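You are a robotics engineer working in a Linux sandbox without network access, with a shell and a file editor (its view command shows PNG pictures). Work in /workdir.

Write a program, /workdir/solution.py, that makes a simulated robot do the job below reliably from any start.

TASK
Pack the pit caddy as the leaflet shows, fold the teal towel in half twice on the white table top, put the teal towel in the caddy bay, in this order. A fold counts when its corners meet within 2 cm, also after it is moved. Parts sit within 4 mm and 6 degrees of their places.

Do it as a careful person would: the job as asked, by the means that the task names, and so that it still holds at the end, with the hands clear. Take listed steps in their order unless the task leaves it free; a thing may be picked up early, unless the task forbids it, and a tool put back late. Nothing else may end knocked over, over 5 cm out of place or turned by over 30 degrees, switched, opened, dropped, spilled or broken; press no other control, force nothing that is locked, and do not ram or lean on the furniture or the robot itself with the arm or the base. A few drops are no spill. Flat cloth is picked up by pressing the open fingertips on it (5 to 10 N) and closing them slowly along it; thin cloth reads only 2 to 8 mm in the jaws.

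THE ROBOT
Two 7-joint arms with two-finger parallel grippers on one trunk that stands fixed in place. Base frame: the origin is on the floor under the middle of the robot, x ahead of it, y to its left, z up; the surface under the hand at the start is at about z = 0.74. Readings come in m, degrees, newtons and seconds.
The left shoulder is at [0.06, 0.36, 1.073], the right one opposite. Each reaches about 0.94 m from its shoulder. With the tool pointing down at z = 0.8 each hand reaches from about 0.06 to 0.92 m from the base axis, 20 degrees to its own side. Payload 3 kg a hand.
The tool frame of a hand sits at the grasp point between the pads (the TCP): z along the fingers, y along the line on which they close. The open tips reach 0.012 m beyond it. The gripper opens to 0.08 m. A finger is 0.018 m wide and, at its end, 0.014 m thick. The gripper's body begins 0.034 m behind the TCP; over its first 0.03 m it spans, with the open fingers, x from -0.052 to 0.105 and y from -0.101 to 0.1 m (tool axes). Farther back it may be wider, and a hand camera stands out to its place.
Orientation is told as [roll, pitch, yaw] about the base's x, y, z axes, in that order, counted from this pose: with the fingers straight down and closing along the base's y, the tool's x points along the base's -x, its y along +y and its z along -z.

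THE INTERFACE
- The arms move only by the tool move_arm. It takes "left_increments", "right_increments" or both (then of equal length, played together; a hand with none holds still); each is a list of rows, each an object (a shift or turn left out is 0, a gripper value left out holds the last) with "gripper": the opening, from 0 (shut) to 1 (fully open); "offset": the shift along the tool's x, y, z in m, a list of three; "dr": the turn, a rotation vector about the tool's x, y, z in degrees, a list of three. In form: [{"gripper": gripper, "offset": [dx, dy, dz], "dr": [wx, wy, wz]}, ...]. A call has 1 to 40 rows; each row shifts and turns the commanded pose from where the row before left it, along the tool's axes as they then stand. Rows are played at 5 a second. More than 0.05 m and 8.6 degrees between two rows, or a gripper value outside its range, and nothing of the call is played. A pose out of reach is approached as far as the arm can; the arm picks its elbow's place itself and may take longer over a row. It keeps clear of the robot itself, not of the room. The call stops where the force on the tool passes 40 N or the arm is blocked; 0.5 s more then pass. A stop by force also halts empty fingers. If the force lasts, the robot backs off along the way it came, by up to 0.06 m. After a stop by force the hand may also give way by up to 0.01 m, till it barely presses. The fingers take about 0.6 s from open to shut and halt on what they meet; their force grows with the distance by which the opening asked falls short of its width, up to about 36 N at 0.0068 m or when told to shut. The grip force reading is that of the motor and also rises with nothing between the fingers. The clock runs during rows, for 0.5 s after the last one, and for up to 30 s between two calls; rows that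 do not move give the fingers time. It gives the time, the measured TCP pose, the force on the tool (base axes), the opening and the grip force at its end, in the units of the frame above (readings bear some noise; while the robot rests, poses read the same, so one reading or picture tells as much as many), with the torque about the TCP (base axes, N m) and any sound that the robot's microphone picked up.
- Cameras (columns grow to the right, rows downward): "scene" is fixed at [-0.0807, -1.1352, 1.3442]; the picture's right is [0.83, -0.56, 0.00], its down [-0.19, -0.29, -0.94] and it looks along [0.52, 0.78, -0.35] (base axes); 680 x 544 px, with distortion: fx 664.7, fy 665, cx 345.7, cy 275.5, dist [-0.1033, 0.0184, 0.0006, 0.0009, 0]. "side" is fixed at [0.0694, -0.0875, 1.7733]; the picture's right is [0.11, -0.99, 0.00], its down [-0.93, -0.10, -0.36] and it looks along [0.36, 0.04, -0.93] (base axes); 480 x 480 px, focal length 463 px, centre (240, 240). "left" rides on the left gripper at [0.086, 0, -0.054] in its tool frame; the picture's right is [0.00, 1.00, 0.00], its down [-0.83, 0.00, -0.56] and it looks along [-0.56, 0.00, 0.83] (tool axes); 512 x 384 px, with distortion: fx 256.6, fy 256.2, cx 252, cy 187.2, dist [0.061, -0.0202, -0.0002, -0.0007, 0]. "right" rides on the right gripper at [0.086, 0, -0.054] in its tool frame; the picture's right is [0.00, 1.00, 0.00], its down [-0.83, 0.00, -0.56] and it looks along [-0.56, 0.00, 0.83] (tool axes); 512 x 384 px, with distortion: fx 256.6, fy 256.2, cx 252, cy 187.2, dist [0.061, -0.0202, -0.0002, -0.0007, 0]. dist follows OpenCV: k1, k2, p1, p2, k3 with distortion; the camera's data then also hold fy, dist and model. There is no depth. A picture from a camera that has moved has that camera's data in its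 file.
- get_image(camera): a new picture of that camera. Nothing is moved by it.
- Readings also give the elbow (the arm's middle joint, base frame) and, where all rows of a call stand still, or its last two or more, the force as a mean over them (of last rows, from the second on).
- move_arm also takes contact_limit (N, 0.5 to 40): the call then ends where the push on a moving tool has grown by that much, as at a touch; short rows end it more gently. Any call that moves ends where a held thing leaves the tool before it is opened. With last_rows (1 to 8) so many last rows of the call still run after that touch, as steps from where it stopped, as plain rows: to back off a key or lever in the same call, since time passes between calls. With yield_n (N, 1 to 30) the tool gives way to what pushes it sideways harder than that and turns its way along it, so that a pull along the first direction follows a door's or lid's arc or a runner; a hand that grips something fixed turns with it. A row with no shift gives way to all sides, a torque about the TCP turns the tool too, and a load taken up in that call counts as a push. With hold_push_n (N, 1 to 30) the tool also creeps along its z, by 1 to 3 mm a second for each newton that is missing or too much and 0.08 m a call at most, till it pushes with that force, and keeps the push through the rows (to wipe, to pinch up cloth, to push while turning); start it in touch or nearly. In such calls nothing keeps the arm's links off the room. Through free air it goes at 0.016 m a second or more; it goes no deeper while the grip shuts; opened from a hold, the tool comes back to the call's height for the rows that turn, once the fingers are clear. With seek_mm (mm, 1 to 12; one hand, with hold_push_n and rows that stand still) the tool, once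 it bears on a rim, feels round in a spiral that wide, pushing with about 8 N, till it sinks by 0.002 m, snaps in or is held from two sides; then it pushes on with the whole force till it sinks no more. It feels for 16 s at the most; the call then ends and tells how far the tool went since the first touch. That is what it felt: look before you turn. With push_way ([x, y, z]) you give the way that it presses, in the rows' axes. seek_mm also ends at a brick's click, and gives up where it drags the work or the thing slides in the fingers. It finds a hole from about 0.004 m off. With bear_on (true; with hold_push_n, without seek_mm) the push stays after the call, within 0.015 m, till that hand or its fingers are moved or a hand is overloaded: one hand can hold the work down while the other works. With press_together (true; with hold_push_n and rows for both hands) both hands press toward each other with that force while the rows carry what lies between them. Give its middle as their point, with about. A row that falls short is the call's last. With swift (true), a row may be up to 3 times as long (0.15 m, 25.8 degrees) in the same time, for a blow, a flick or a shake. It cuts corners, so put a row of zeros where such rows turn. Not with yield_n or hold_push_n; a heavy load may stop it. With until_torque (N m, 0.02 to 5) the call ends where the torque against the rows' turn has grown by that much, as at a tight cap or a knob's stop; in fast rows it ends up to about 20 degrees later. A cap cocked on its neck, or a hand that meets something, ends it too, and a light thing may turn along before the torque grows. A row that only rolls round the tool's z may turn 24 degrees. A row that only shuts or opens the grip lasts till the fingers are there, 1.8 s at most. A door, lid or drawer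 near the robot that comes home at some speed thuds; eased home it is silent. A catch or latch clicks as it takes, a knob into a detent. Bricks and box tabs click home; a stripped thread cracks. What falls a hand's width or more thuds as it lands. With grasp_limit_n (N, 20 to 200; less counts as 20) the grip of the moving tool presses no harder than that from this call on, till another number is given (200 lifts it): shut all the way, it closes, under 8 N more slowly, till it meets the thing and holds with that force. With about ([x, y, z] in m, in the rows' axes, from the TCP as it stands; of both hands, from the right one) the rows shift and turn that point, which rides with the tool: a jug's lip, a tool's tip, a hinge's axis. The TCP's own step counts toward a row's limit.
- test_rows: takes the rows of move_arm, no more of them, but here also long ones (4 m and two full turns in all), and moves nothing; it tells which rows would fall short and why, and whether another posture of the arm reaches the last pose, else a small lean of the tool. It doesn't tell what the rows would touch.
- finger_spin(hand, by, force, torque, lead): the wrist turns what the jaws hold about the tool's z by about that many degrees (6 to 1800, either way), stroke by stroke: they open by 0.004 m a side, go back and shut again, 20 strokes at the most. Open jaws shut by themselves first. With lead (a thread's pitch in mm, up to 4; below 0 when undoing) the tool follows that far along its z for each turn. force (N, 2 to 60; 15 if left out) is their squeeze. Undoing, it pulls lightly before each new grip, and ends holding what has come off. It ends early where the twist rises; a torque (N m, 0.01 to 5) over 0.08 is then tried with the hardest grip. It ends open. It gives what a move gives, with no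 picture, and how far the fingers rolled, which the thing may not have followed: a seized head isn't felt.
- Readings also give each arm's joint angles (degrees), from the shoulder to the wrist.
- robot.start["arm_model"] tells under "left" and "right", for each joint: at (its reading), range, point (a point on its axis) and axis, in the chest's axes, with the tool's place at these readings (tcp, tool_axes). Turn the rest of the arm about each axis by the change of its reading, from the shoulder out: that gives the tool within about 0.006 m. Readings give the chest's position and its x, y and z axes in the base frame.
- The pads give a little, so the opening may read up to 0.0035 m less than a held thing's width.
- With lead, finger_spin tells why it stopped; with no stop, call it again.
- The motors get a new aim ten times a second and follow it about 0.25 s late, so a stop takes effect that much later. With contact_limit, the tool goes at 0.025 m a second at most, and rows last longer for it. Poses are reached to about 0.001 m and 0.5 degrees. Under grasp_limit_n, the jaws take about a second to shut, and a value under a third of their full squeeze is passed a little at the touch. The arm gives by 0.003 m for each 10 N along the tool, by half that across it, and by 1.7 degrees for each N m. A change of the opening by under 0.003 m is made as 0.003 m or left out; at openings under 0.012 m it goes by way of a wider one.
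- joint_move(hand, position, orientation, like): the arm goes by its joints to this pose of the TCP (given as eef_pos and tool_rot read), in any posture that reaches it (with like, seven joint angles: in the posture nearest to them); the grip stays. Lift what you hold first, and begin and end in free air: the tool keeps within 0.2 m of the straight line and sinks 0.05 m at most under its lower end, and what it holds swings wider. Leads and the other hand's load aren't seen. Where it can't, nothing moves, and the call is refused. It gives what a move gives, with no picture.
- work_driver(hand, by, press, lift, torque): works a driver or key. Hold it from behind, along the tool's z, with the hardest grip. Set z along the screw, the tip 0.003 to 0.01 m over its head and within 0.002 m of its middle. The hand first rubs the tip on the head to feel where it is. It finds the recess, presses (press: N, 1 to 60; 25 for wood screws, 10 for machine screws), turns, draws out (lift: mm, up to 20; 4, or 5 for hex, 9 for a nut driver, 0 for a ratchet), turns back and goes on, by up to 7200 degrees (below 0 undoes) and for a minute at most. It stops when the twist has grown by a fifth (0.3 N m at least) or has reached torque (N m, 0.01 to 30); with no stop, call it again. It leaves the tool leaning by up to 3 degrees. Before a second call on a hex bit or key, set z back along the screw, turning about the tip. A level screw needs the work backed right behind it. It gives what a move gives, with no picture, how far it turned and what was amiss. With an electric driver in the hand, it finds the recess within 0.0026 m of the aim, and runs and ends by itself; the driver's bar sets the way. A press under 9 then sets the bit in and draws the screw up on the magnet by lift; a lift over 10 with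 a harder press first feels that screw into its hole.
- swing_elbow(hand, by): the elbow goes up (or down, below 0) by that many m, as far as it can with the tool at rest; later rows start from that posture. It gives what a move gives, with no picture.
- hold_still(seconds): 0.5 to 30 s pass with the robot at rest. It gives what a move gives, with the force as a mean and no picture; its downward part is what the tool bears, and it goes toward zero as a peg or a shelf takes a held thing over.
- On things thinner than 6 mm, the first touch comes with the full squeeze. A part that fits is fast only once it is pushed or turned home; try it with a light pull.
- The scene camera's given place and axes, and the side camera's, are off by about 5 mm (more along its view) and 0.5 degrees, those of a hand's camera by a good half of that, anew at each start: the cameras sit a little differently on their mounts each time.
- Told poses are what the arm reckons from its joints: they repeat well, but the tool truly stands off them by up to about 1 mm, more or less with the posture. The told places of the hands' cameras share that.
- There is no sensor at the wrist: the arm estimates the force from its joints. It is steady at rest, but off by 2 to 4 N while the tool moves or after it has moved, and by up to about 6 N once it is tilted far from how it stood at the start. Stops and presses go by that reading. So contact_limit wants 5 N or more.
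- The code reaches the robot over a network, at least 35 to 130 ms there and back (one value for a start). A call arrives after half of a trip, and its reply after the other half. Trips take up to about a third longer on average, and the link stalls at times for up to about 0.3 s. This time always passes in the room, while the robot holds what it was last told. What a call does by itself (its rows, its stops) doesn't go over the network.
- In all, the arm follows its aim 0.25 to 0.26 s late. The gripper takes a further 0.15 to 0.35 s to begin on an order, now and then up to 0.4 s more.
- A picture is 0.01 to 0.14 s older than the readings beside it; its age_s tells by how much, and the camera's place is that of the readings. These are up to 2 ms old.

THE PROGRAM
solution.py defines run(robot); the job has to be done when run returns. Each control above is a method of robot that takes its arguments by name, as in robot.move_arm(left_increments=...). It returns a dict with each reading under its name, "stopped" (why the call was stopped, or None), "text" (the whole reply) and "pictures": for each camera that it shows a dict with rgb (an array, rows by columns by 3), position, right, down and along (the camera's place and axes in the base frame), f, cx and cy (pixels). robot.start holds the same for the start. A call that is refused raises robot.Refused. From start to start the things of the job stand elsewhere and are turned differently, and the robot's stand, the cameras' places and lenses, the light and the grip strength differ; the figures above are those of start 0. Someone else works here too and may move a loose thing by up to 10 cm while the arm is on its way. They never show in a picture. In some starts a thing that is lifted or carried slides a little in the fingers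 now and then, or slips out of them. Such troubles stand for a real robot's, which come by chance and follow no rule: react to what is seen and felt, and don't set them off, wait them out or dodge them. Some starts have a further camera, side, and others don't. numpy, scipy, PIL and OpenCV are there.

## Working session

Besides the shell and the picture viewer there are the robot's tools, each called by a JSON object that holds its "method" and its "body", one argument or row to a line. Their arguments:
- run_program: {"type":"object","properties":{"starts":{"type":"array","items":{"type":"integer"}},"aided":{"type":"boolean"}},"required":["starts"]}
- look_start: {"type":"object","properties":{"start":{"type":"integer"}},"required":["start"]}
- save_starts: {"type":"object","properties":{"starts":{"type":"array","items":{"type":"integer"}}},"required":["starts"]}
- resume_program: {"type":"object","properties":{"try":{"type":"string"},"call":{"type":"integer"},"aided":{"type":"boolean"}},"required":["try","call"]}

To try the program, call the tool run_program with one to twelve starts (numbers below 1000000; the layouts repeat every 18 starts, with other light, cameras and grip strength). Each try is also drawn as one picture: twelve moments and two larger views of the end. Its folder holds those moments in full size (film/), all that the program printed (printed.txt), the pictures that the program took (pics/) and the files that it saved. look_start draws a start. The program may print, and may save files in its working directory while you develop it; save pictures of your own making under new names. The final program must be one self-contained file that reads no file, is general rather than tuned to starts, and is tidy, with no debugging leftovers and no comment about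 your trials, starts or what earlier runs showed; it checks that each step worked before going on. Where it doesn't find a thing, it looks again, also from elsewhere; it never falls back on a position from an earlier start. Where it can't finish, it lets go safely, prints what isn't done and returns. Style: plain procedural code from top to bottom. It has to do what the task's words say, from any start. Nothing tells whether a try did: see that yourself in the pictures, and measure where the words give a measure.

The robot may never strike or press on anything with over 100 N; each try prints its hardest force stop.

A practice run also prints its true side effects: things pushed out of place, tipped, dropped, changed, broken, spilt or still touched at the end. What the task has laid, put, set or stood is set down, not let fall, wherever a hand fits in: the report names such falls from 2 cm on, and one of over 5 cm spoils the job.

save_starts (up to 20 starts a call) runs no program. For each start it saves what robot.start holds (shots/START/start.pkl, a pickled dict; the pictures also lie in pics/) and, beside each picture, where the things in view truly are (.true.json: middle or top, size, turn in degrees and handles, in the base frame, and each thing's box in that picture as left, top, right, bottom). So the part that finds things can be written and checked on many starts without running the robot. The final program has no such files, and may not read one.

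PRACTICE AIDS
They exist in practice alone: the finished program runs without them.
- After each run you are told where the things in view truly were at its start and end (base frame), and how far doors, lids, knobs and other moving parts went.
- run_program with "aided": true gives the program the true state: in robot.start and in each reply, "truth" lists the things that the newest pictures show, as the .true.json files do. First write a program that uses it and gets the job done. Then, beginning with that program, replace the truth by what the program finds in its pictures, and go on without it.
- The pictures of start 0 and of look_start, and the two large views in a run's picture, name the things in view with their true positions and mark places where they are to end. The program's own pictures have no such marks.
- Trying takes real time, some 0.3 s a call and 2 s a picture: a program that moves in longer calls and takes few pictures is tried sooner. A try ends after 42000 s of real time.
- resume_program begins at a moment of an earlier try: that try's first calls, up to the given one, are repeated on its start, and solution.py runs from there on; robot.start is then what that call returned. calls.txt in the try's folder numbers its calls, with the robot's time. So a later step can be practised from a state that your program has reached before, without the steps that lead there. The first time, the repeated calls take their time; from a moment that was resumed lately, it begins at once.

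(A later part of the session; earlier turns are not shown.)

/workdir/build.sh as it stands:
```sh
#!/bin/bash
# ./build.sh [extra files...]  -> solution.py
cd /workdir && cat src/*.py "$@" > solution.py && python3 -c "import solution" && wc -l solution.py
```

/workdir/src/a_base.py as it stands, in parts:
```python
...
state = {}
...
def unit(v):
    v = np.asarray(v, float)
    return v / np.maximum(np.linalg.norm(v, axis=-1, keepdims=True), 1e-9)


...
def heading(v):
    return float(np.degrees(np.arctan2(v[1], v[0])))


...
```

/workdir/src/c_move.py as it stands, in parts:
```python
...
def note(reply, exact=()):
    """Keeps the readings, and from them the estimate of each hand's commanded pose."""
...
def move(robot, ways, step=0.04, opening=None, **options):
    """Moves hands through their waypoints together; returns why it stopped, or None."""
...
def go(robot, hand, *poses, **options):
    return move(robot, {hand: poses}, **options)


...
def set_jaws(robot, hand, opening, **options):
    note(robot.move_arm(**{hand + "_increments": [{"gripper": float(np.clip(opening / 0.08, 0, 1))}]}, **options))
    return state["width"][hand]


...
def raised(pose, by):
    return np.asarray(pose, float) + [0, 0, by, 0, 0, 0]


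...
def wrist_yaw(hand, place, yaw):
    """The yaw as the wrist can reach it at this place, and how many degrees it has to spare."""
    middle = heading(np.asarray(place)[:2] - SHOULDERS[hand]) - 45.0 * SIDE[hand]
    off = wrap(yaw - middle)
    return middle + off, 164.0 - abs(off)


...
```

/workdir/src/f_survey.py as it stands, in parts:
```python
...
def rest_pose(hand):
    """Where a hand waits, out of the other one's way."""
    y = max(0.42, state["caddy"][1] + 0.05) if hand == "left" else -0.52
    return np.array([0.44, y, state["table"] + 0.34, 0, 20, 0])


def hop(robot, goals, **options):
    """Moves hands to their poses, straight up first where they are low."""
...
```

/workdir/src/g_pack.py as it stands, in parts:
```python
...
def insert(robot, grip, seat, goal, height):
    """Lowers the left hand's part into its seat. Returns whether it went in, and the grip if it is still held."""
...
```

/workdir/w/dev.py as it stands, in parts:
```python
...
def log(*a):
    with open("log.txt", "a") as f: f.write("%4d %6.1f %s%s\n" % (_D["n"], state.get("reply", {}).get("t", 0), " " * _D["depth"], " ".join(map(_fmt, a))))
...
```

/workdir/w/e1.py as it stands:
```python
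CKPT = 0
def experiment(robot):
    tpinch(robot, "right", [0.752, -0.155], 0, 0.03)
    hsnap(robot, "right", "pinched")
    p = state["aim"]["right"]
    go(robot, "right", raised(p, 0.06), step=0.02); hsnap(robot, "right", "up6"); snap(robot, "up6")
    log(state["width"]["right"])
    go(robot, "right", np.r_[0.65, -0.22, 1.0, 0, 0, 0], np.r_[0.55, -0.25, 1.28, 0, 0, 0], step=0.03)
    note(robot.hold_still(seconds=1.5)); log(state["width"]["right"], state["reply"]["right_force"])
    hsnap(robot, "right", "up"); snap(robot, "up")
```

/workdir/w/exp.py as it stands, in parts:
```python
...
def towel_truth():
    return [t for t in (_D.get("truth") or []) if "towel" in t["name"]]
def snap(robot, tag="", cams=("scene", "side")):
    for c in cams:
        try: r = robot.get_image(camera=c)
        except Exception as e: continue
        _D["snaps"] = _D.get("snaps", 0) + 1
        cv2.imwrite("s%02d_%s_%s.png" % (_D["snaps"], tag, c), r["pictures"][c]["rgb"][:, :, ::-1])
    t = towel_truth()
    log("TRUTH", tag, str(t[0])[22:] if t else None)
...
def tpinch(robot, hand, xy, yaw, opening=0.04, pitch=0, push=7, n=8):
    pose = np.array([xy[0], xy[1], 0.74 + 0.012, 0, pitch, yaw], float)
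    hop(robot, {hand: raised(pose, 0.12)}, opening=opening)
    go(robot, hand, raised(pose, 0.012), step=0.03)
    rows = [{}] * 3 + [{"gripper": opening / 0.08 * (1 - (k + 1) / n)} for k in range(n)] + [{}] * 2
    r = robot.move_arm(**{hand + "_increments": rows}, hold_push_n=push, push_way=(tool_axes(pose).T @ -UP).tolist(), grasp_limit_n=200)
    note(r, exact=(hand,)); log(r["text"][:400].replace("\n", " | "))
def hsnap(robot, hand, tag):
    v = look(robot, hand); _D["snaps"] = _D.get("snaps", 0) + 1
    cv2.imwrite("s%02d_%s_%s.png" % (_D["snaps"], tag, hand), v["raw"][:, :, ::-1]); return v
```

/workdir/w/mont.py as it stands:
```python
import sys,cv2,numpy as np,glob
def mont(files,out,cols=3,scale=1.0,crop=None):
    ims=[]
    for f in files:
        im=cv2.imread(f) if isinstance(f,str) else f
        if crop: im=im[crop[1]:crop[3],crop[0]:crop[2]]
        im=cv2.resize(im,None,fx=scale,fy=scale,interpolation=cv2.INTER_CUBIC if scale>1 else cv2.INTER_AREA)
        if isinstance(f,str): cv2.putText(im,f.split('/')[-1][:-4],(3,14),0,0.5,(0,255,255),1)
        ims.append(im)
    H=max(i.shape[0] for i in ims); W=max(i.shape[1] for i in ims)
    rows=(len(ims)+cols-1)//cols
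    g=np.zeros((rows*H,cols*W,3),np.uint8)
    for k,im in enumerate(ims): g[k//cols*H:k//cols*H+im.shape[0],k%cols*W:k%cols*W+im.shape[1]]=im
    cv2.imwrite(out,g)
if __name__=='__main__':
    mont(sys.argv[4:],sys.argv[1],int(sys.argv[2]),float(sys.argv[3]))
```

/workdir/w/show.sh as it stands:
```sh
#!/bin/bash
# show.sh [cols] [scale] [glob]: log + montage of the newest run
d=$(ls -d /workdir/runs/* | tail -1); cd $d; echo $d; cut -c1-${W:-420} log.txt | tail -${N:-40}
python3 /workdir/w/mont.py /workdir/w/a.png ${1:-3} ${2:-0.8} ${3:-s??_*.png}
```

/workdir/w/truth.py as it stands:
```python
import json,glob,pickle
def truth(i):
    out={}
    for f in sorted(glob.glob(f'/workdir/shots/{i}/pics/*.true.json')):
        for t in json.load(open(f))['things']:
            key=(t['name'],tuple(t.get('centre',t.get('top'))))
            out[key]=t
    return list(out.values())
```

View /workdir/w/a.png

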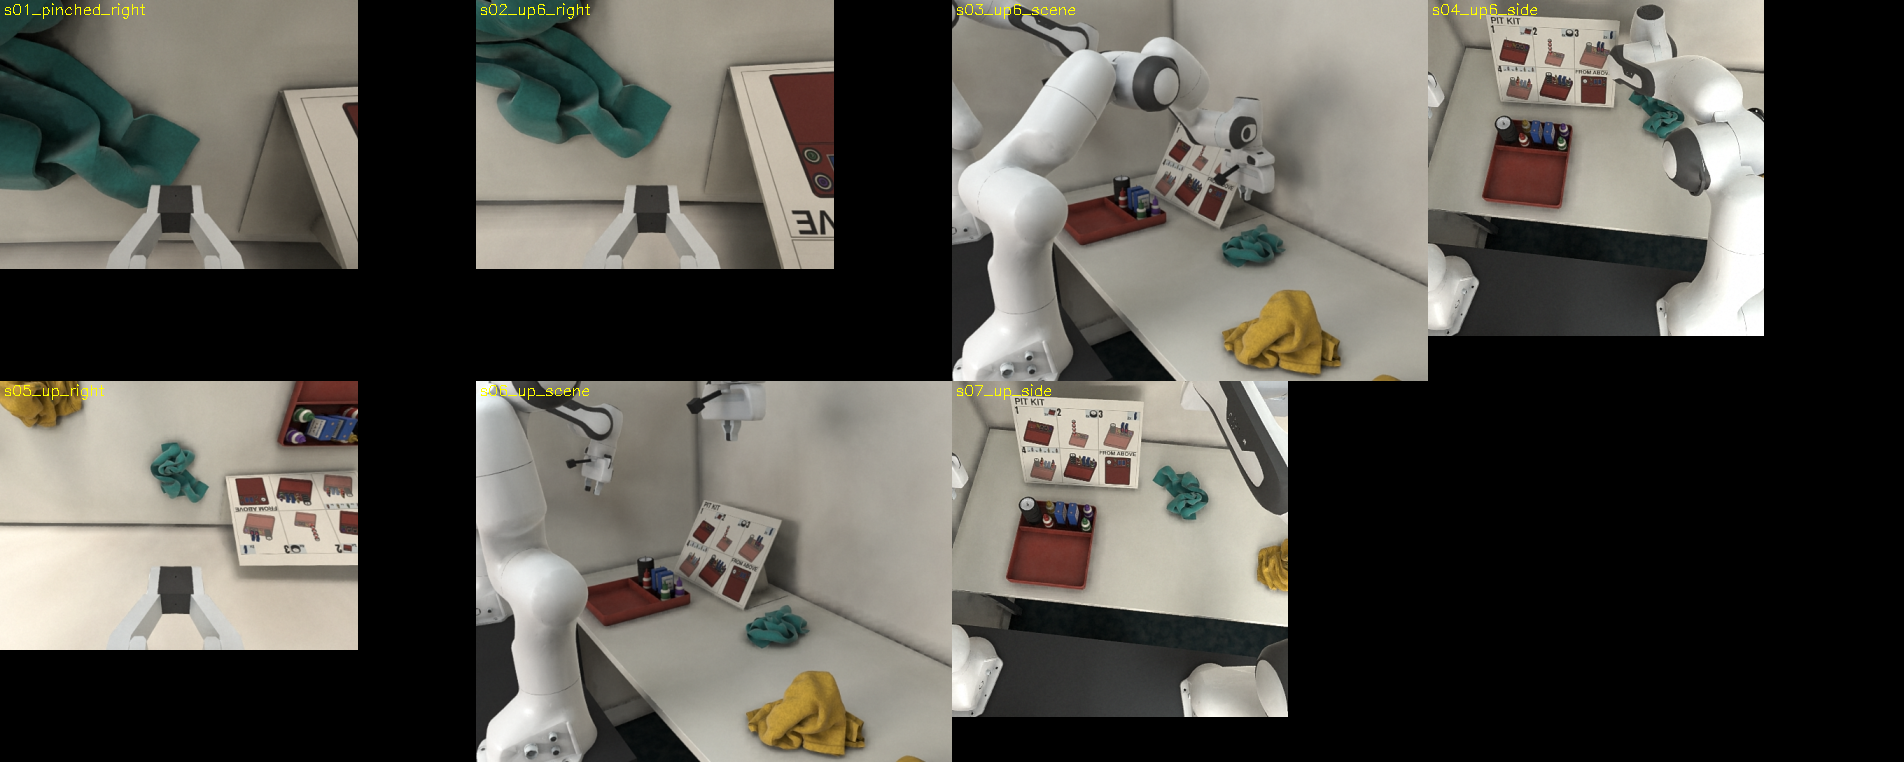

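```bash
cd /workdir && sed -i 's/tpinch(robot, "right", \[0.752, -0.155\], 0, 0.03)/tpinch(robot, "right", [0.755, -0.157], 90, 0.03)/; s/np.r_\[0.65, -0.22, 1.0, 0, 0, 0\], np.r_\[0.55, -0.25, 1.28, 0, 0, 0\]/np.r_[0.65, -0.22, 1.0, 0, 0, 90], np.r_[0.55, -0.25, 1.28, 0, 0, 90]/' w/e1.py && sed -i 's/; log(r\["text"\]\[:400\].replace("\\n", " | "))//' w/exp.py && ./build.sh w/dev.py w/exp.py w/e1.py
```

```text
1368 solution.py
```

{"method": "resume_program", "body": {
  "try": "009_start0",
  "call": 257,
  "aided": true
}}

```text
start 0: the program ran to its end; ended at 359 s after 13 calls; force stops 0; side effects: none; picture: runs/012_start0/film.png
truly, at the start (base frame, m): white dish wheel middle [0.401, -0.104, 0.752], turned -163.0 degrees; white dish wheel middle [0.381, -0.009, 0.752], turned -73.0 degrees; white dish wheel middle [0.522, -0.069, 0.752], turned 60.0 degrees; white dish wheel middle [0.614, -0.023, 0.752], turned -75.0 degrees; red oil bottle middle [0.305, -0.12, 0.784], turned 99.0 degrees; yellow oil bottle middle [0.663, 0.083, 0.784], turned 179.0 degrees; green oil bottle middle [0.4, -0.232, 0.784], turned -148.0 degrees; purple oil bottle middle [0.53, -0.155, 0.784], turned -168.0 degrees; short race pack middle [0.52, -0.224, 0.788], turned -136.0 degrees; short race pack middle [0.629, -0.112, 0.788], turned -123.0 degrees; teal towel middle [0.697, -0.257, 0.759], its own corners [[0.663, -0.213, 0.744], [0.61, -0.301, 0.741], [0.785, -0.3, 0.741], [0.756, -0.135, 0.741]], 24% lying open; white table top top [0.6, -0.25, 0.74], turned -90.0 degrees; caddy bay top [0.408, 0.18, 0.744], turned -90.0 degrees; leaflet middle [0.795, 0.13, 0.873], turned -88.0 degrees; pit caddy middle [0.46, 0.18, 0.799], turned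 -90.0 degrees; yellow club t-shirt middle [0.475, -0.608, 0.776], its own corners (two of the hem, then the upper outer ends) [[0.396, -0.607, 0.742], [0.468, -0.597, 0.742], [0.522, -0.7, 0.741], [0.42, -0.525, 0.741]], the middle of its top edge [0.556, -0.62, 0.745], 19% lying open
truly, at the end (base frame, m): white dish wheel middle [0.554, 0.269, 0.831], turned 177.0 degrees; white dish wheel middle [0.554, 0.268, 0.756], turned -114.0 degrees; white dish wheel middle [0.553, 0.269, 0.806], turned -73.0 degrees; white dish wheel middle [0.554, 0.268, 0.781], turned 116.0 degrees; red oil bottle middle [0.528, 0.209, 0.788], turned 39.0 degrees; yellow oil bottle middle [0.58, 0.209, 0.788], turned 119.0 degrees; green oil bottle middle [0.528, 0.079, 0.788], turned -116.0 degrees; purple oil bottle middle [0.58, 0.079, 0.788], turned 163.0 degrees; short race pack middle [0.554, 0.122, 0.792], turned 90.0 degrees; short race pack middle [0.554, 0.165, 0.792], turned -90.0 degrees; teal towel middle [0.698, -0.256, 0.758], its own corners [[0.663, -0.213, 0.744], [0.61, -0.301, 0.741], [0.785, -0.3, 0.741], [0.751, -0.13, 0.741]], 25% lying open; white table top top [0.6, -0.25, 0.74], turned -90.0 degrees; caddy bay top [0.408, 0.18, 0.744], turned -90.0 degrees; pit caddy middle [0.46, 0.18, 0.799], turned -90.0 degrees
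```

```bash
cd /workdir; w/show.sh 4 0.7
```

```text
/workdir/runs/012_start0
   3  344.9 move None [] [r, [ 0.7561 -0.1579  0.7538], [0.1 1.1 6.8], 0]
   8  351.7 TRUTH up6  'centre': [0.698, -0.256, 0.758], 'corners': [[0.599, -0.251, 0.768], [0.67, -0.336, 0.766], [0.806, -0.271, 0.748], [0.751, -0.13, 0.741]], 'top_z': 0.805, 'own_corners': [[0.663, -0.213, 0.744], [0.61, -0.301, 0.741], [0.785, -0.3, 0.741], [0.751, -0.13, 0.741]], 'lies_open': 0.25}
   8  351.7 0
  10  358.4 0 [-0.4, -0.8, -0.1]
  13  358.4 TRUTH up  'centre': [0.698, -0.256, 0.758], 'corners': [[0.599, -0.251, 0.768], [0.67, -0.336, 0.766], [0.806, -0.271, 0.748], [0.751, -0.13, 0.741]], 'top_z': 0.805, 'own_corners': [[0.663, -0.213, 0.744], [0.61, -0.301, 0.741], [0.785, -0.3, 0.741], [0.751, -0.13, 0.741]], 'lies_open': 0.25}
```

View /workdir/w/a.png

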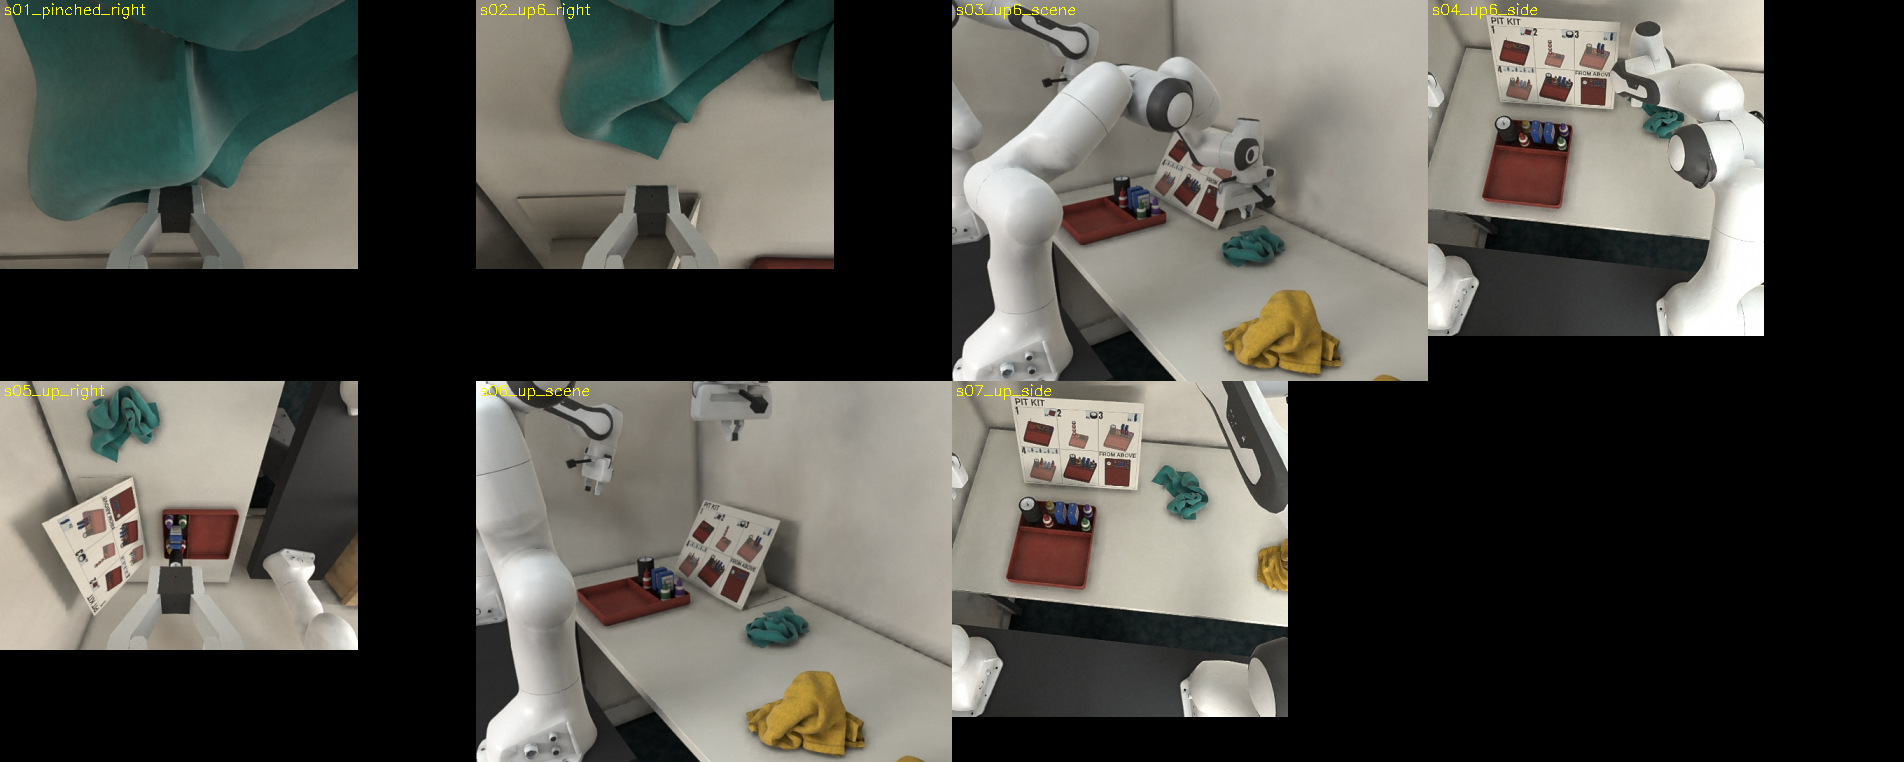

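```bash
cd /workdir && cat > w/e1.py <<'E'
CKPT = 0
def experiment(robot):
    hand = "right"; opening = 0.05
    pose = np.array([0.765, -0.172, 0.752, 0, 0, 90], float)
    hop(robot, {hand: raised(pose, 0.12)}, opening=opening)
    go(robot, hand, raised(pose, 0.012), step=0.03); hsnap(robot, hand, "a")
    for ops in ([.05]*5, [.045,.04,.035,.03], [.025,.02,.015], [.01,.005,0,0,0]):
        r = robot.move_arm(right_increments=[{"gripper": o / .08} for o in ops], hold_push_n=7, grasp_limit_n=200); note(r, exact=(hand,))
        hsnap(robot, hand, "c")
    p = state["aim"]["right"]
    go(robot, "right", raised(p, 0.06), step=0.02); hsnap(robot, "right", "up6")
    log(state["width"]["right"])
    go(robot, "right", np.r_[0.65, -0.22, 1.0, 0, 0, 90], np.r_[0.55, -0.25, 1.28, 0, 0, 90], step=0.03)
    note(robot.hold_still(seconds=1.5)); log(state["width"]["right"], state["reply"]["right_force"])
    hsnap(robot, "right", "up"); snap(robot, "up", ("scene",))
E
./build.sh w/dev.py w/exp.py w/e1.py
```

```text
1373 solution.py
```

{"method": "resume_program", "body": {
  "try": "009_start0",
  "call": 257,
  "aided": true
}}

```text
start 0: the program ran to its end; ended at 366 s after 17 calls; force stops 0; side effects: pit towel is still touched; picture: runs/013_start0/film.png
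truly, at the start (base frame, m): white dish wheel middle [0.401, -0.104, 0.752], turned -163.0 degrees; white dish wheel middle [0.381, -0.009, 0.752], turned -73.0 degrees; white dish wheel middle [0.522, -0.069, 0.752], turned 60.0 degrees; white dish wheel middle [0.614, -0.023, 0.752], turned -75.0 degrees; red oil bottle middle [0.305, -0.12, 0.784], turned 99.0 degrees; yellow oil bottle middle [0.663, 0.083, 0.784], turned 179.0 degrees; green oil bottle middle [0.4, -0.232, 0.784], turned -148.0 degrees; purple oil bottle middle [0.53, -0.155, 0.784], turned -168.0 degrees; short race pack middle [0.52, -0.224, 0.788], turned -136.0 degrees; short race pack middle [0.629, -0.112, 0.788], turned -123.0 degrees; teal towel middle [0.697, -0.257, 0.759], its own corners [[0.663, -0.213, 0.744], [0.61, -0.301, 0.741], [0.785, -0.3, 0.741], [0.756, -0.135, 0.741]], 24% lying open; white table top top [0.6, -0.25, 0.74], turned -90.0 degrees; caddy bay top [0.408, 0.18, 0.744], turned -90.0 degrees; leaflet middle [0.795, 0.13, 0.873], turned -88.0 degrees; pit caddy middle [0.46, 0.18, 0.799], turned -90.0 degrees; yellow club t-shirt middle [0.475, -0.608, 0.776], its own corners (two of the hem, then the upper outer ends) [[0.396, -0.607, 0.742], [0.468, -0.597, 0.742], [0.522, -0.7, 0.741], [0.42, -0.525, 0.741]], the middle of its top edge [0.556, -0.62, 0.745], 19% lying open
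truly, at the end (base frame, m): white dish wheel middle [0.554, 0.269, 0.831], turned 177.0 degrees; white dish wheel middle [0.554, 0.268, 0.756], turned -114.0 degrees; white dish wheel middle [0.553, 0.269, 0.806], turned -73.0 degrees; white dish wheel middle [0.554, 0.268, 0.781], turned 116.0 degrees; red oil bottle middle [0.528, 0.209, 0.788], turned 39.0 degrees; yellow oil bottle middle [0.58, 0.209, 0.788], turned 119.0 degrees; green oil bottle middle [0.528, 0.079, 0.788], turned -116.0 degrees; purple oil bottle middle [0.58, 0.079, 0.788], turned 163.0 degrees; short race pack middle [0.554, 0.122, 0.792], turned 90.0 degrees; short race pack middle [0.554, 0.165, 0.792], turned -90.0 degrees; teal towel middle [0.536, -0.27, 1.111], its own corners [[0.566, -0.294, 0.929], [0.517, -0.281, 0.903], [0.574, -0.314, 1.153], [0.595, -0.248, 1.212]], 10% lying open; white table top top [0.6, -0.25, 0.74], turned -90.0 degrees; caddy bay top [0.408, 0.18, 0.744], turned -90.0 degrees; pit caddy middle [0.46, 0.18, 0.799], turned -90.0 degrees
```

```bash
cd /workdir; w/show.sh 4 0.7
```

```text
/workdir/runs/013_start0
   4  345.1 move None [] [r, [ 0.7651 -0.1734  0.7549], [-0.5 -0.4  1.9], 0.0499]
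   6  346.9 move None [] [r, [ 0.7666 -0.1735  0.7543], [ 0.9 -0.2  6. ], 0.0288]
   8  348.6 move None [] [r, [ 0.7677 -0.1731  0.7543], [ 1.6 -1.   7.3], 0.0141]
  10  350.7 move None [] [r, [ 0.7659 -0.1722  0.7546], [-1.8 -0.2  7.9], 0.0045]
  13  359.6 0.0022
  15  366.1 0.0022 [-1.2, -0.2, 0.3]
  17  366.1 TRUTH up  'centre': [0.536, -0.271, 1.111], 'corners': [[0.484, -0.185, 0.947], [0.576, -0.362, 1.193], [0.588, -0.352, 1.191], [0.499, -0.19, 0.947]], 'top_z': 1.291, 'own_corners': [[0.566, -0.295, 0.929], [0.518, -0.282, 0.903], [0.574, -0.315, 1.153], [0.595, -0.248, 1.212]], 'lies_open': 0.1}
```

View /workdir/w/a.png

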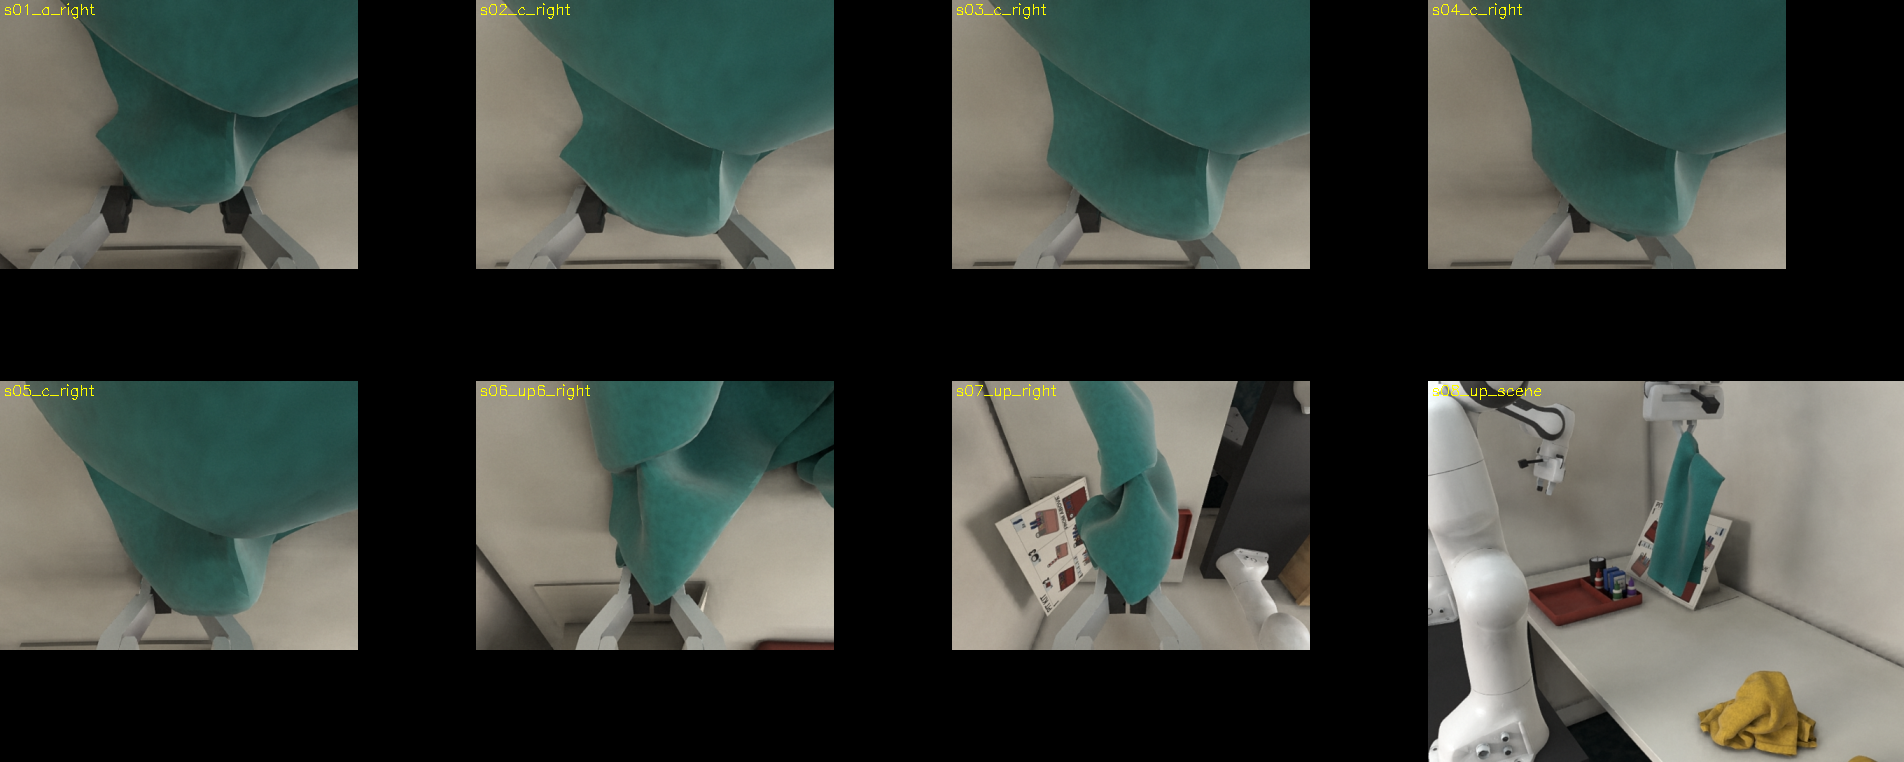

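```bash
cd /workdir && tail -2 runs/013_start0/calls.txt; cat > w/e1.py <<'E'
CKPT = 0
def experiment(robot):
    go(robot, "right", np.r_[0.36, -0.25, 1.16, 0, 0, 90], step=0.03); note(robot.hold_still(seconds=1.0))
    snap(robot, "a", ("scene",))
    go(robot, "right", np.r_[0.50, -0.25, 1.0, 0, 0, 90], np.r_[0.70, -0.25, 0.82, 0, 0, 90], np.r_[0.78, -0.25, 0.77, 0, 0, 90], step=0.025)
    snap(robot, "b", ("scene",))
    set_jaws(robot, "right", 0.04)
    hop(robot, {"right": np.r_[0.62, -0.25, 1.1, 0, 34, 0]})
    hsnap(robot, "right", "c"); snap(robot, "c", ("scene",))
E
./build.sh w/dev.py w/exp.py w/e1.py
```

```text
273 366.2 s get_image
274 366.3 s get_image
1367 solution.py
```

{"method": "resume_program", "body": {
  "try": "013_start0",
  "call": 274,
  "aided": true
}}

```text
start 0: the program ran to its end; ended at 382 s after 9 calls; force stops 0; side effects: none; picture: runs/014_start0/film.png
truly, at the start (base frame, m): white dish wheel middle [0.401, -0.104, 0.752], turned -163.0 degrees; white dish wheel middle [0.381, -0.009, 0.752], turned -73.0 degrees; white dish wheel middle [0.522, -0.069, 0.752], turned 60.0 degrees; white dish wheel middle [0.614, -0.023, 0.752], turned -75.0 degrees; red oil bottle middle [0.305, -0.12, 0.784], turned 99.0 degrees; yellow oil bottle middle [0.663, 0.083, 0.784], turned 179.0 degrees; green oil bottle middle [0.4, -0.232, 0.784], turned -148.0 degrees; purple oil bottle middle [0.53, -0.155, 0.784], turned -168.0 degrees; short race pack middle [0.52, -0.224, 0.788], turned -136.0 degrees; short race pack middle [0.629, -0.112, 0.788], turned -123.0 degrees; teal towel middle [0.697, -0.257, 0.759], its own corners [[0.663, -0.213, 0.744], [0.61, -0.301, 0.741], [0.785, -0.3, 0.741],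 [0.756, -0.135, 0.741]], 24% lying open; white table top top [0.6, -0.25, 0.74], turned -90.0 degrees; caddy bay top [0.408, 0.18, 0.744], turned -90.0 degrees; leaflet middle [0.795, 0.13, 0.873], turned -88.0 degrees; pit caddy middle [0.46, 0.18, 0.799], turned -90.0 degrees; yellow club t-shirt middle [0.475, -0.608, 0.776], its own corners (two of the hem, then the upper outer ends) [[0.396, -0.607, 0.742], [0.468, -0.597, 0.742], [0.522, -0.7, 0.741], [0.42, -0.525, 0.741]], the middle of its top edge [0.556, -0.62, 0.745], 19% lying open
truly, at the end (base frame, m): white dish wheel middle [0.554, 0.269, 0.831], turned 177.0 degrees; white dish wheel middle [0.554, 0.268, 0.756], turned -114.0 degrees; white dish wheel middle [0.553, 0.269, 0.806], turned -73.0 degrees; white dish wheel middle [0.554, 0.268, 0.781], turned 116.0 degrees; red oil bottle middle [0.528, 0.209, 0.788], turned 39.0 degrees; yellow oil bottle middle [0.58, 0.209, 0.788], turned 119.0 degrees; green oil bottle middle [0.528, 0.079, 0.788], turned -116.0 degrees; purple oil bottle middle [0.58, 0.079, 0.788], turned 163.0 degrees; short race pack middle [0.554, 0.122, 0.792], turned 90.0 degrees; short race pack middle [0.554, 0.165, 0.792], turned -90.0 degrees; teal towel middle [0.612, -0.248, 0.749], its own corners [[0.467, -0.289, 0.741], [0.398, -0.246, 0.741], [0.649, -0.303, 0.741], [0.72, -0.236, 0.741]], 46% lying open; white table top top [0.6, -0.25, 0.74], turned -90.0 degrees; caddy bay top [0.408, 0.18, 0.744], turned -90.0 degrees; pit caddy middle [0.46, 0.18, 0.799], turned -90.0 degrees
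```

```bash
cd /workdir; w/show.sh 4 0.7
```

```text
/workdir/runs/014_start0
   3  370.1 TRUTH a  'centre': [0.345, -0.266, 0.991], 'corners': [[0.3, -0.174, 0.829], [0.362, -0.351, 1.031], [0.395, -0.35, 1.069], [0.315, -0.179, 0.829]], 'top_z': 1.171, 'own_corners': [[0.372, -0.29, 0.809], [0.322, -0.274, 0.784], [0.382, -0.312, 1.033], [0.404, -0.247, 1.092]], 'lies_open': 0.1}
   5  375.7 TRUTH b  'centre': [0.612, -0.25, 0.75], 'corners': [[0.398, -0.246, 0.741], [0.684, -0.37, 0.752], [0.783, -0.244, 0.753], [0.453, -0.144, 0.754]], 'top_z': 0.781, 'own_corners': [[0.466, -0.289, 0.741], [0.398, -0.246, 0.741], [0.649, -0.304, 0.741], [0.722, -0.236, 0.741]], 'lies_open': 0.45}
   6  377.2 set_jaws  right 0.04 -> 0.0403 
   9  381.9 TRUTH c  'centre': [0.612, -0.248, 0.749], 'corners': [[0.398, -0.246, 0.741], [0.684, -0.37, 0.752], [0.79, -0.255, 0.776], [0.453, -0.143, 0.753]], 'top_z': 0.781, 'own_corners': [[0.467, -0.289, 0.741], [0.398, -0.246, 0.741], [0.649, -0.303, 0.741], [0.72, -0.236, 0.741]], 'lies_open': 0.46}
```

View /workdir/w/a.png

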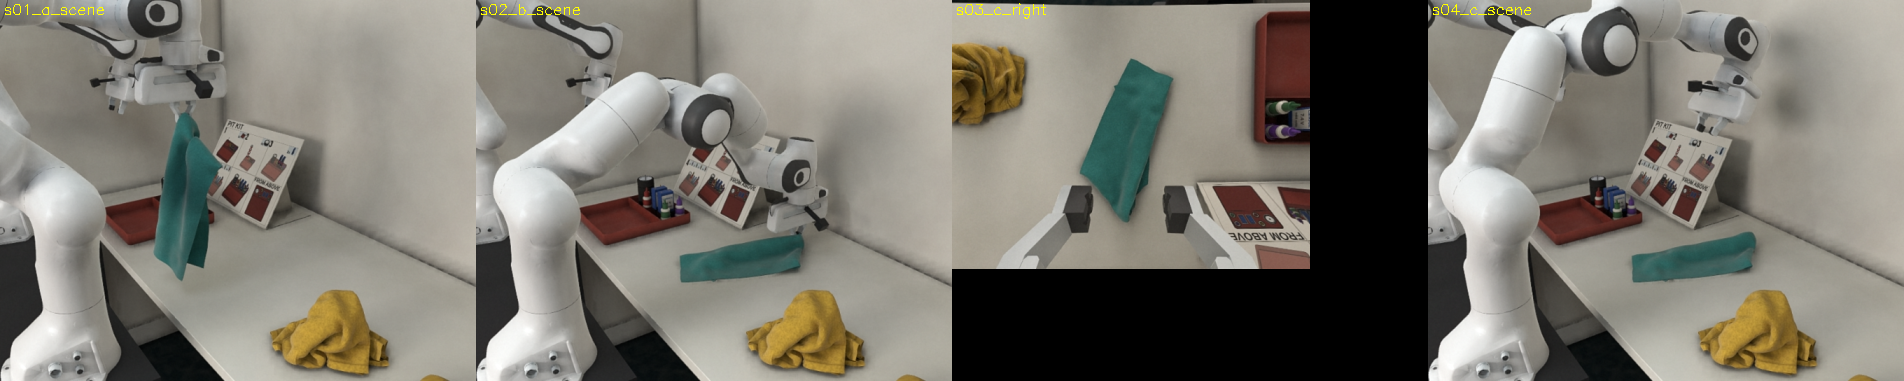

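```bash
cd /workdir && tail -1 runs/014_start0/calls.txt; cat > w/e1.py <<'E'
CKPT = 0
def experiment(robot):
    hop(robot, {"right": rest_pose("right")})
    tpinch(robot, "left", [0.421, -0.231], 32-90, 0.05, n=10)
    hsnap(robot, "left", "pinched")
    p = state["aim"]["left"]
    go(robot, "left", raised(p, 0.05), step=0.02); hsnap(robot, "left", "up"); log(state["width"]["left"])
    go(robot, "left", np.r_[0.5, -0.2, 1.05, 0, 0, -58], np.r_[0.5, -0.15, 1.28, 0, 0, -58], step=0.03)
    note(robot.hold_still(seconds=1.5)); log(state["width"]["left"])
    snap(robot, "up", ("scene",))
    for yaw in (0, 50):
        go(robot, "left", np.r_[0.5, -0.15, 1.28, 0, 0, yaw]); snap(robot, "up", ("scene",))
E
./build.sh w/dev.py w/exp.py w/e1.py
```

```text
283 382.1 s get_image
1370 solution.py
```

{"method": "resume_program", "body": {
  "try": "014_start0",
  "call": 283,
  "aided": true
}}

```text
start 0: the program ran to its end; ended at 411 s after 14 calls; force stops 0; side effects: pit towel is still touched; picture: runs/015_start0/film.png
truly, at the start (base frame, m): white dish wheel middle [0.401, -0.104, 0.752], turned -163.0 degrees; white dish wheel middle [0.381, -0.009, 0.752], turned -73.0 degrees; white dish wheel middle [0.522, -0.069, 0.752], turned 60.0 degrees; white dish wheel middle [0.614, -0.023, 0.752], turned -75.0 degrees; red oil bottle middle [0.305, -0.12, 0.784], turned 99.0 degrees; yellow oil bottle middle [0.663, 0.083, 0.784], turned 179.0 degrees; green oil bottle middle [0.4, -0.232, 0.784], turned -148.0 degrees; purple oil bottle middle [0.53, -0.155, 0.784], turned -168.0 degrees; short race pack middle [0.52, -0.224, 0.788], turned -136.0 degrees; short race pack middle [0.629, -0.112, 0.788], turned -123.0 degrees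; teal towel middle [0.697, -0.257, 0.759], its own corners [[0.663, -0.213, 0.744], [0.61, -0.301, 0.741], [0.785, -0.3, 0.741], [0.756, -0.135, 0.741]], 24% lying open; white table top top [0.6, -0.25, 0.74], turned -90.0 degrees; caddy bay top [0.408, 0.18, 0.744], turned -90.0 degrees; leaflet middle [0.795, 0.13, 0.873], turned -88.0 degrees; pit caddy middle [0.46, 0.18, 0.799], turned -90.0 degrees; yellow club t-shirt middle [0.475, -0.608, 0.776], its own corners (two of the hem, then the upper outer ends) [[0.396, -0.607, 0.742], [0.468, -0.597, 0.742], [0.522, -0.7, 0.741], [0.42, -0.525, 0.741]], the middle of its top edge [0.556, -0.62, 0.745], 19% lying open
truly, at the end (base frame, m): white dish wheel middle [0.554, 0.269, 0.831], turned 177.0 degrees; white dish wheel middle [0.554, 0.268, 0.756], turned -114.0 degrees; white dish wheel middle [0.553, 0.269, 0.806], turned -73.0 degrees; white dish wheel middle [0.554, 0.268, 0.781], turned 116.0 degrees; red oil bottle middle [0.528, 0.209, 0.788], turned 39.0 degrees; yellow oil bottle middle [0.58, 0.209, 0.788], turned 119.0 degrees; green oil bottle middle [0.528, 0.079, 0.788], turned -116.0 degrees; purple oil bottle middle [0.58, 0.079, 0.788], turned 163.0 degrees; short race pack middle [0.554, 0.122, 0.792], turned 90.0 degrees; short race pack middle [0.554, 0.165, 0.792], turned -90.0 degrees; teal towel middle [0.506, -0.143, 1.058], its own corners [[0.539, -0.172, 1.071], [0.502, -0.15, 1.265], [0.51, -0.169, 0.922], [0.479, -0.087, 0.845]], 15% lying open; white table top top [0.6, -0.25, 0.74], turned -90.0 degrees; caddy bay top [0.408, 0.18, 0.744], turned -90.0 degrees; yellow club t-shirt middle [0.475, -0.608, 0.776], its own corners (two of the hem, then the upper outer ends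) [[0.396, -0.607, 0.742], [0.468, -0.597, 0.742], [0.522, -0.7, 0.741], [0.42, -0.525, 0.741]], the middle of its top edge [0.556, -0.62, 0.745], 19% lying open
```

```bash
cd /workdir; w/show.sh 5 0.6
```

```text
/workdir/runs/015_start0
   4  393.3 move None [] [l, [ 0.4223 -0.2323  0.7553], [ 4.  -0.6  7. ], 0.0026]
   7  399.4 0.0026
   9  405.7 0.0026
  10  405.7 TRUTH up  'centre': [0.507, -0.158, 1.058], 'corners': [[0.439, -0.091, 1.044], [0.502, -0.241, 0.908], [0.577, -0.204, 0.905], [0.473, -0.052, 1.014]], 'top_z': 1.29, 'own_corners': [[0.465, -0.173, 1.073], [0.5, -0.151, 1.265], [0.491, -0.154, 0.921], [0.561, -0.153, 0.844]], 'lies_open': 0.15}
  12  408.1 TRUTH up  'centre': [0.511, -0.149, 1.057], 'corners': [[0.403, -0.142, 1.012], [0.427, -0.186, 1.043], [0.601, -0.156, 0.896], [0.578, -0.096, 0.883]], 'top_z': 1.289, 'own_corners': [[0.511, -0.188, 1.073], [0.503, -0.152, 1.264], [0.497, -0.169, 0.92], [0.528, -0.093, 0.843]], 'lies_open': 0.15}
  14  410.5 TRUTH up  'centre': [0.506, -0.143, 1.058], 'corners': [[0.428, -0.216, 1.011], [0.477, -0.231, 1.043], [0.573, -0.086, 0.898], [0.516, -0.057, 0.885]], 'top_z': 1.29, 'own_corners': [[0.537, -0.17, 1.072], [0.502, -0.15, 1.265], [0.51, -0.17, 0.922], [0.478, -0.087, 0.845]], 'lies_open': 0.15}
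```

View /workdir/w/a.png

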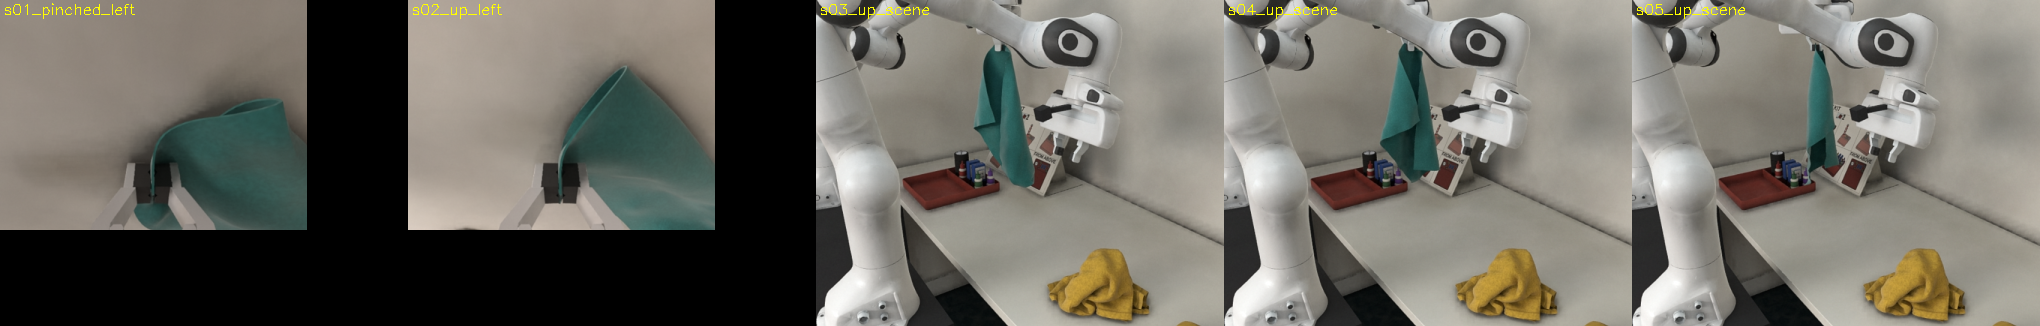

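```bash
cd /workdir && python3 - <<'E'
import sys; sys.path.insert(0,'w')
from truth import truth
print([(i,)+tuple(t['centre'][:2]) for i in range(18) for t in truth(i) if t['name']=='pit caddy'])
E
cat >> w/exp.py <<'E'
def own(robot, k=None):
    robot.get_image(camera="side")
    c = np.array(towel_truth()[0]["own_corners"]); return c if k is None else c[k]
E
cat > w/e1.py <<'E'
CKPT = 0
def experiment(robot):
    go(robot, "left", np.r_[0.5, -0.15, 1.28, 0, 0, -90], np.r_[0.42, -0.42, 1.2, 0, -15, -90], step=0.03); note(robot.hold_still(seconds=1.0))
    go(robot, "left", np.r_[0.45, -0.3, 1.05, 0, -10, -90], np.r_[0.47, -0.05, 0.82, 0, 0, -90], np.r_[0.47, -0.02, 0.80, 0, 0, -90], step=0.025)
    snap(robot, "a")
    c = own(robot); q = c[3]; d = unit((c[1] - q)[:2])
    tpinch(robot, "right", q[:2] + d * 0.02, wrist_yaw("right", q, heading(d) - 90)[0], 0.05, n=10)
    hsnap(robot, "right", "pinched")
    move(robot, {"left": [np.r_[0.55, -0.06, 1.05, 0, 0, -90]], "right": [np.r_[0.55, -0.38, 1.05, 0, 0, 90]]}, step=0.03)
    snap(robot, "b", ("scene",))
    log(move(robot, {"left": [np.r_[0.55, 0.03, 1.05, 0, 0, -90]], "right": [np.r_[0.55, -0.47, 1.05, 0, 0, 90]]}, step=0.005, contact_limit=5))
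    snap(robot, "c", ("scene",)); hsnap(robot, "right", "c"); hsnap(robot, "left", "c")
E
sed -i 's/def experiment(robot):/def experiment(robot):\n    hop(robot, {"right": np.r_[0.44, -0.70, 1.1, 0, 20, 0]})/' w/e1.py
./build.sh w/dev.py w/exp.py w/e1.py
```

```text
[(0, 0.46, 0.18), (1, 0.46, 0.18), (2, 0.41, 0.23), (3, 0.46, 0.48), (4, 0.46, 0.18), (5, 0.46, 0.18), (6, 0.41, 0.43), (7, 0.46, 0.33), (8, 0.41, 0.43), (9, 0.41, 0.33), (10, 0.46, 0.33), (11, 0.46, 0.28), (12, 0.41, 0.23), (13, 0.46, 0.28), (14, 0.51, 0.43), (15, 0.46, 0.28), (16, 0.51, 0.38), (17, 0.46, 0.18)]
1374 solution.py
```

{"method": "resume_program", "body": {
  "try": "015_start0",
  "call": 297,
  "aided": true
}}

```text
start 0: the program ran to its end; ended at 444 s after 17 calls; force stops 0; side effects: pit towel is still touched; picture: runs/016_start0/film.png
truly, at the start (base frame, m): white dish wheel middle [0.401, -0.104, 0.752], turned -163.0 degrees; white dish wheel middle [0.381, -0.009, 0.752], turned -73.0 degrees; white dish wheel middle [0.522, -0.069, 0.752], turned 60.0 degrees; white dish wheel middle [0.614, -0.023, 0.752], turned -75.0 degrees; red oil bottle middle [0.305, -0.12, 0.784], turned 99.0 degrees; yellow oil bottle middle [0.663, 0.083, 0.784], turned 179.0 degrees; green oil bottle middle [0.4, -0.232, 0.784], turned -148.0 degrees; purple oil bottle middle [0.53, -0.155, 0.784], turned -168.0 degrees; short race pack middle [0.52, -0.224, 0.788], turned -136.0 degrees; short race pack middle [0.629, -0.112, 0.788], turned -123.0 degrees; teal towel middle [0.697, -0.257, 0.759], its own corners [[0.663, -0.213, 0.744], [0.61, -0.301, 0.741], [0.785, -0.3, 0.741], [0.756, -0.135, 0.741]], 24% lying open; white table top top [0.6, -0.25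, 0.74], turned -90.0 degrees; caddy bay top [0.408, 0.18, 0.744], turned -90.0 degrees; leaflet middle [0.795, 0.13, 0.873], turned -88.0 degrees; pit caddy middle [0.46, 0.18, 0.799], turned -90.0 degrees; yellow club t-shirt middle [0.475, -0.608, 0.776], its own corners (two of the hem, then the upper outer ends) [[0.396, -0.607, 0.742], [0.468, -0.597, 0.742], [0.522, -0.7, 0.741], [0.42, -0.525, 0.741]], the middle of its top edge [0.556, -0.62, 0.745], 19% lying open
truly, at the end (base frame, m): white dish wheel middle [0.554, 0.269, 0.831], turned 177.0 degrees; white dish wheel middle [0.554, 0.268, 0.756], turned -114.0 degrees; white dish wheel middle [0.553, 0.269, 0.806], turned -73.0 degrees; white dish wheel middle [0.554, 0.268, 0.781], turned 116.0 degrees; red oil bottle middle [0.528, 0.209, 0.788], turned 39.0 degrees; yellow oil bottle middle [0.58, 0.209, 0.788], turned 119.0 degrees; green oil bottle middle [0.528, 0.079, 0.788], turned -116.0 degrees; purple oil bottle middle [0.58, 0.079, 0.788], turned 163.0 degrees; short race pack middle [0.554, 0.122, 0.792], turned 90.0 degrees; short race pack middle [0.554, 0.165, 0.792], turned -90.0 degrees; teal towel middle [0.548, -0.282, 1.011], its own corners [[0.55, -0.226, 0.89], [0.54, -0.077, 1.04], [0.516, -0.278, 0.931], [0.596, -0.319, 0.929]], 17% lying open; white table top top [0.6, -0.25, 0.74], turned -90.0 degrees; caddy bay top [0.408, 0.18, 0.744], turned -90.0 degrees; yellow club t-shirt middle [0.475, -0.608, 0.776], its own corners (two of the hem, then the upper outer ends) [[0.396, -0.607, 0.742], [0.468, -0.597, 0.742], [0.522, -0.7, 0.741], [0.42, -0.525, 0.741]], the middle of its top edge [0.556, -0.62, 0.745], 19% lying open; leaflet middle [0.795, 0.13, 0.873], turned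 -88.0 degrees; pit caddy middle [0.46, 0.18, 0.799], turned -90.0 degrees
```

```bash
cd /workdir; w/show.sh 4 0.7
```

```text
/workdir/runs/016_start0
   6  425.4 TRUTH a  'centre': [0.484, -0.191, 0.756], 'corners': [[0.383, -0.106, 0.741], [0.431, -0.331, 0.755], [0.564, -0.281, 0.754], [0.504, -0.002, 0.769]], 'top_z': 0.81, 'own_corners': [[0.383, -0.106, 0.741], [0.468, -0.019, 0.785], [0.453, -0.275, 0.741], [0.525, -0.273, 0.741]], 'lies_open': 0.37}
  10  431.1 move None [] [r, [ 0.5225 -0.2527  0.7581], [-1.8  1.7  6.7], 0.0035]
  13  442.5 TRUTH b  'centre': [0.546, -0.284, 1.013], 'corners': [[0.544, -0.058, 1.051], [0.542, -0.415, 0.94], [0.586, -0.395, 0.97], [0.544, -0.058, 1.051]], 'top_z': 1.065, 'own_corners': [[0.537, -0.219, 0.904], [0.543, -0.074, 1.037], [0.527, -0.282, 0.927], [0.595, -0.326, 0.927]], 'lies_open': 0.18}
  14  442.5 STOP stopped in row 2 (left hand): touch [] [l, [ 0.5411 -0.0766  1.0545], [  0.4 -18.6  -2.1], 0.0026] [r, [ 0.5504 -0.3653  1.0495], [-0.5 14.8 -0.1], 0.0029]
  14  443.8 stopped in row 2 (left hand): the force on the tool changed by as much as was asked; the commanded pose now lies on the row's line, as far along as the tool got
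  15  443.8 TRUTH c  'centre': [0.548, -0.282, 1.012], 'corners': [[0.542, -0.061, 1.052], [0.541, -0.409, 0.941], [0.585, -0.387, 0.969], [0.542, -0.061, 1.052]], 'top_z': 1.071, 'own_corners': [[0.539, -0.224, 0.892], [0.54, -0.077, 1.04], [0.524, -0.277, 0.932], [0.599, -0.319, 0.929]], 'lies_open': 0.17}
```

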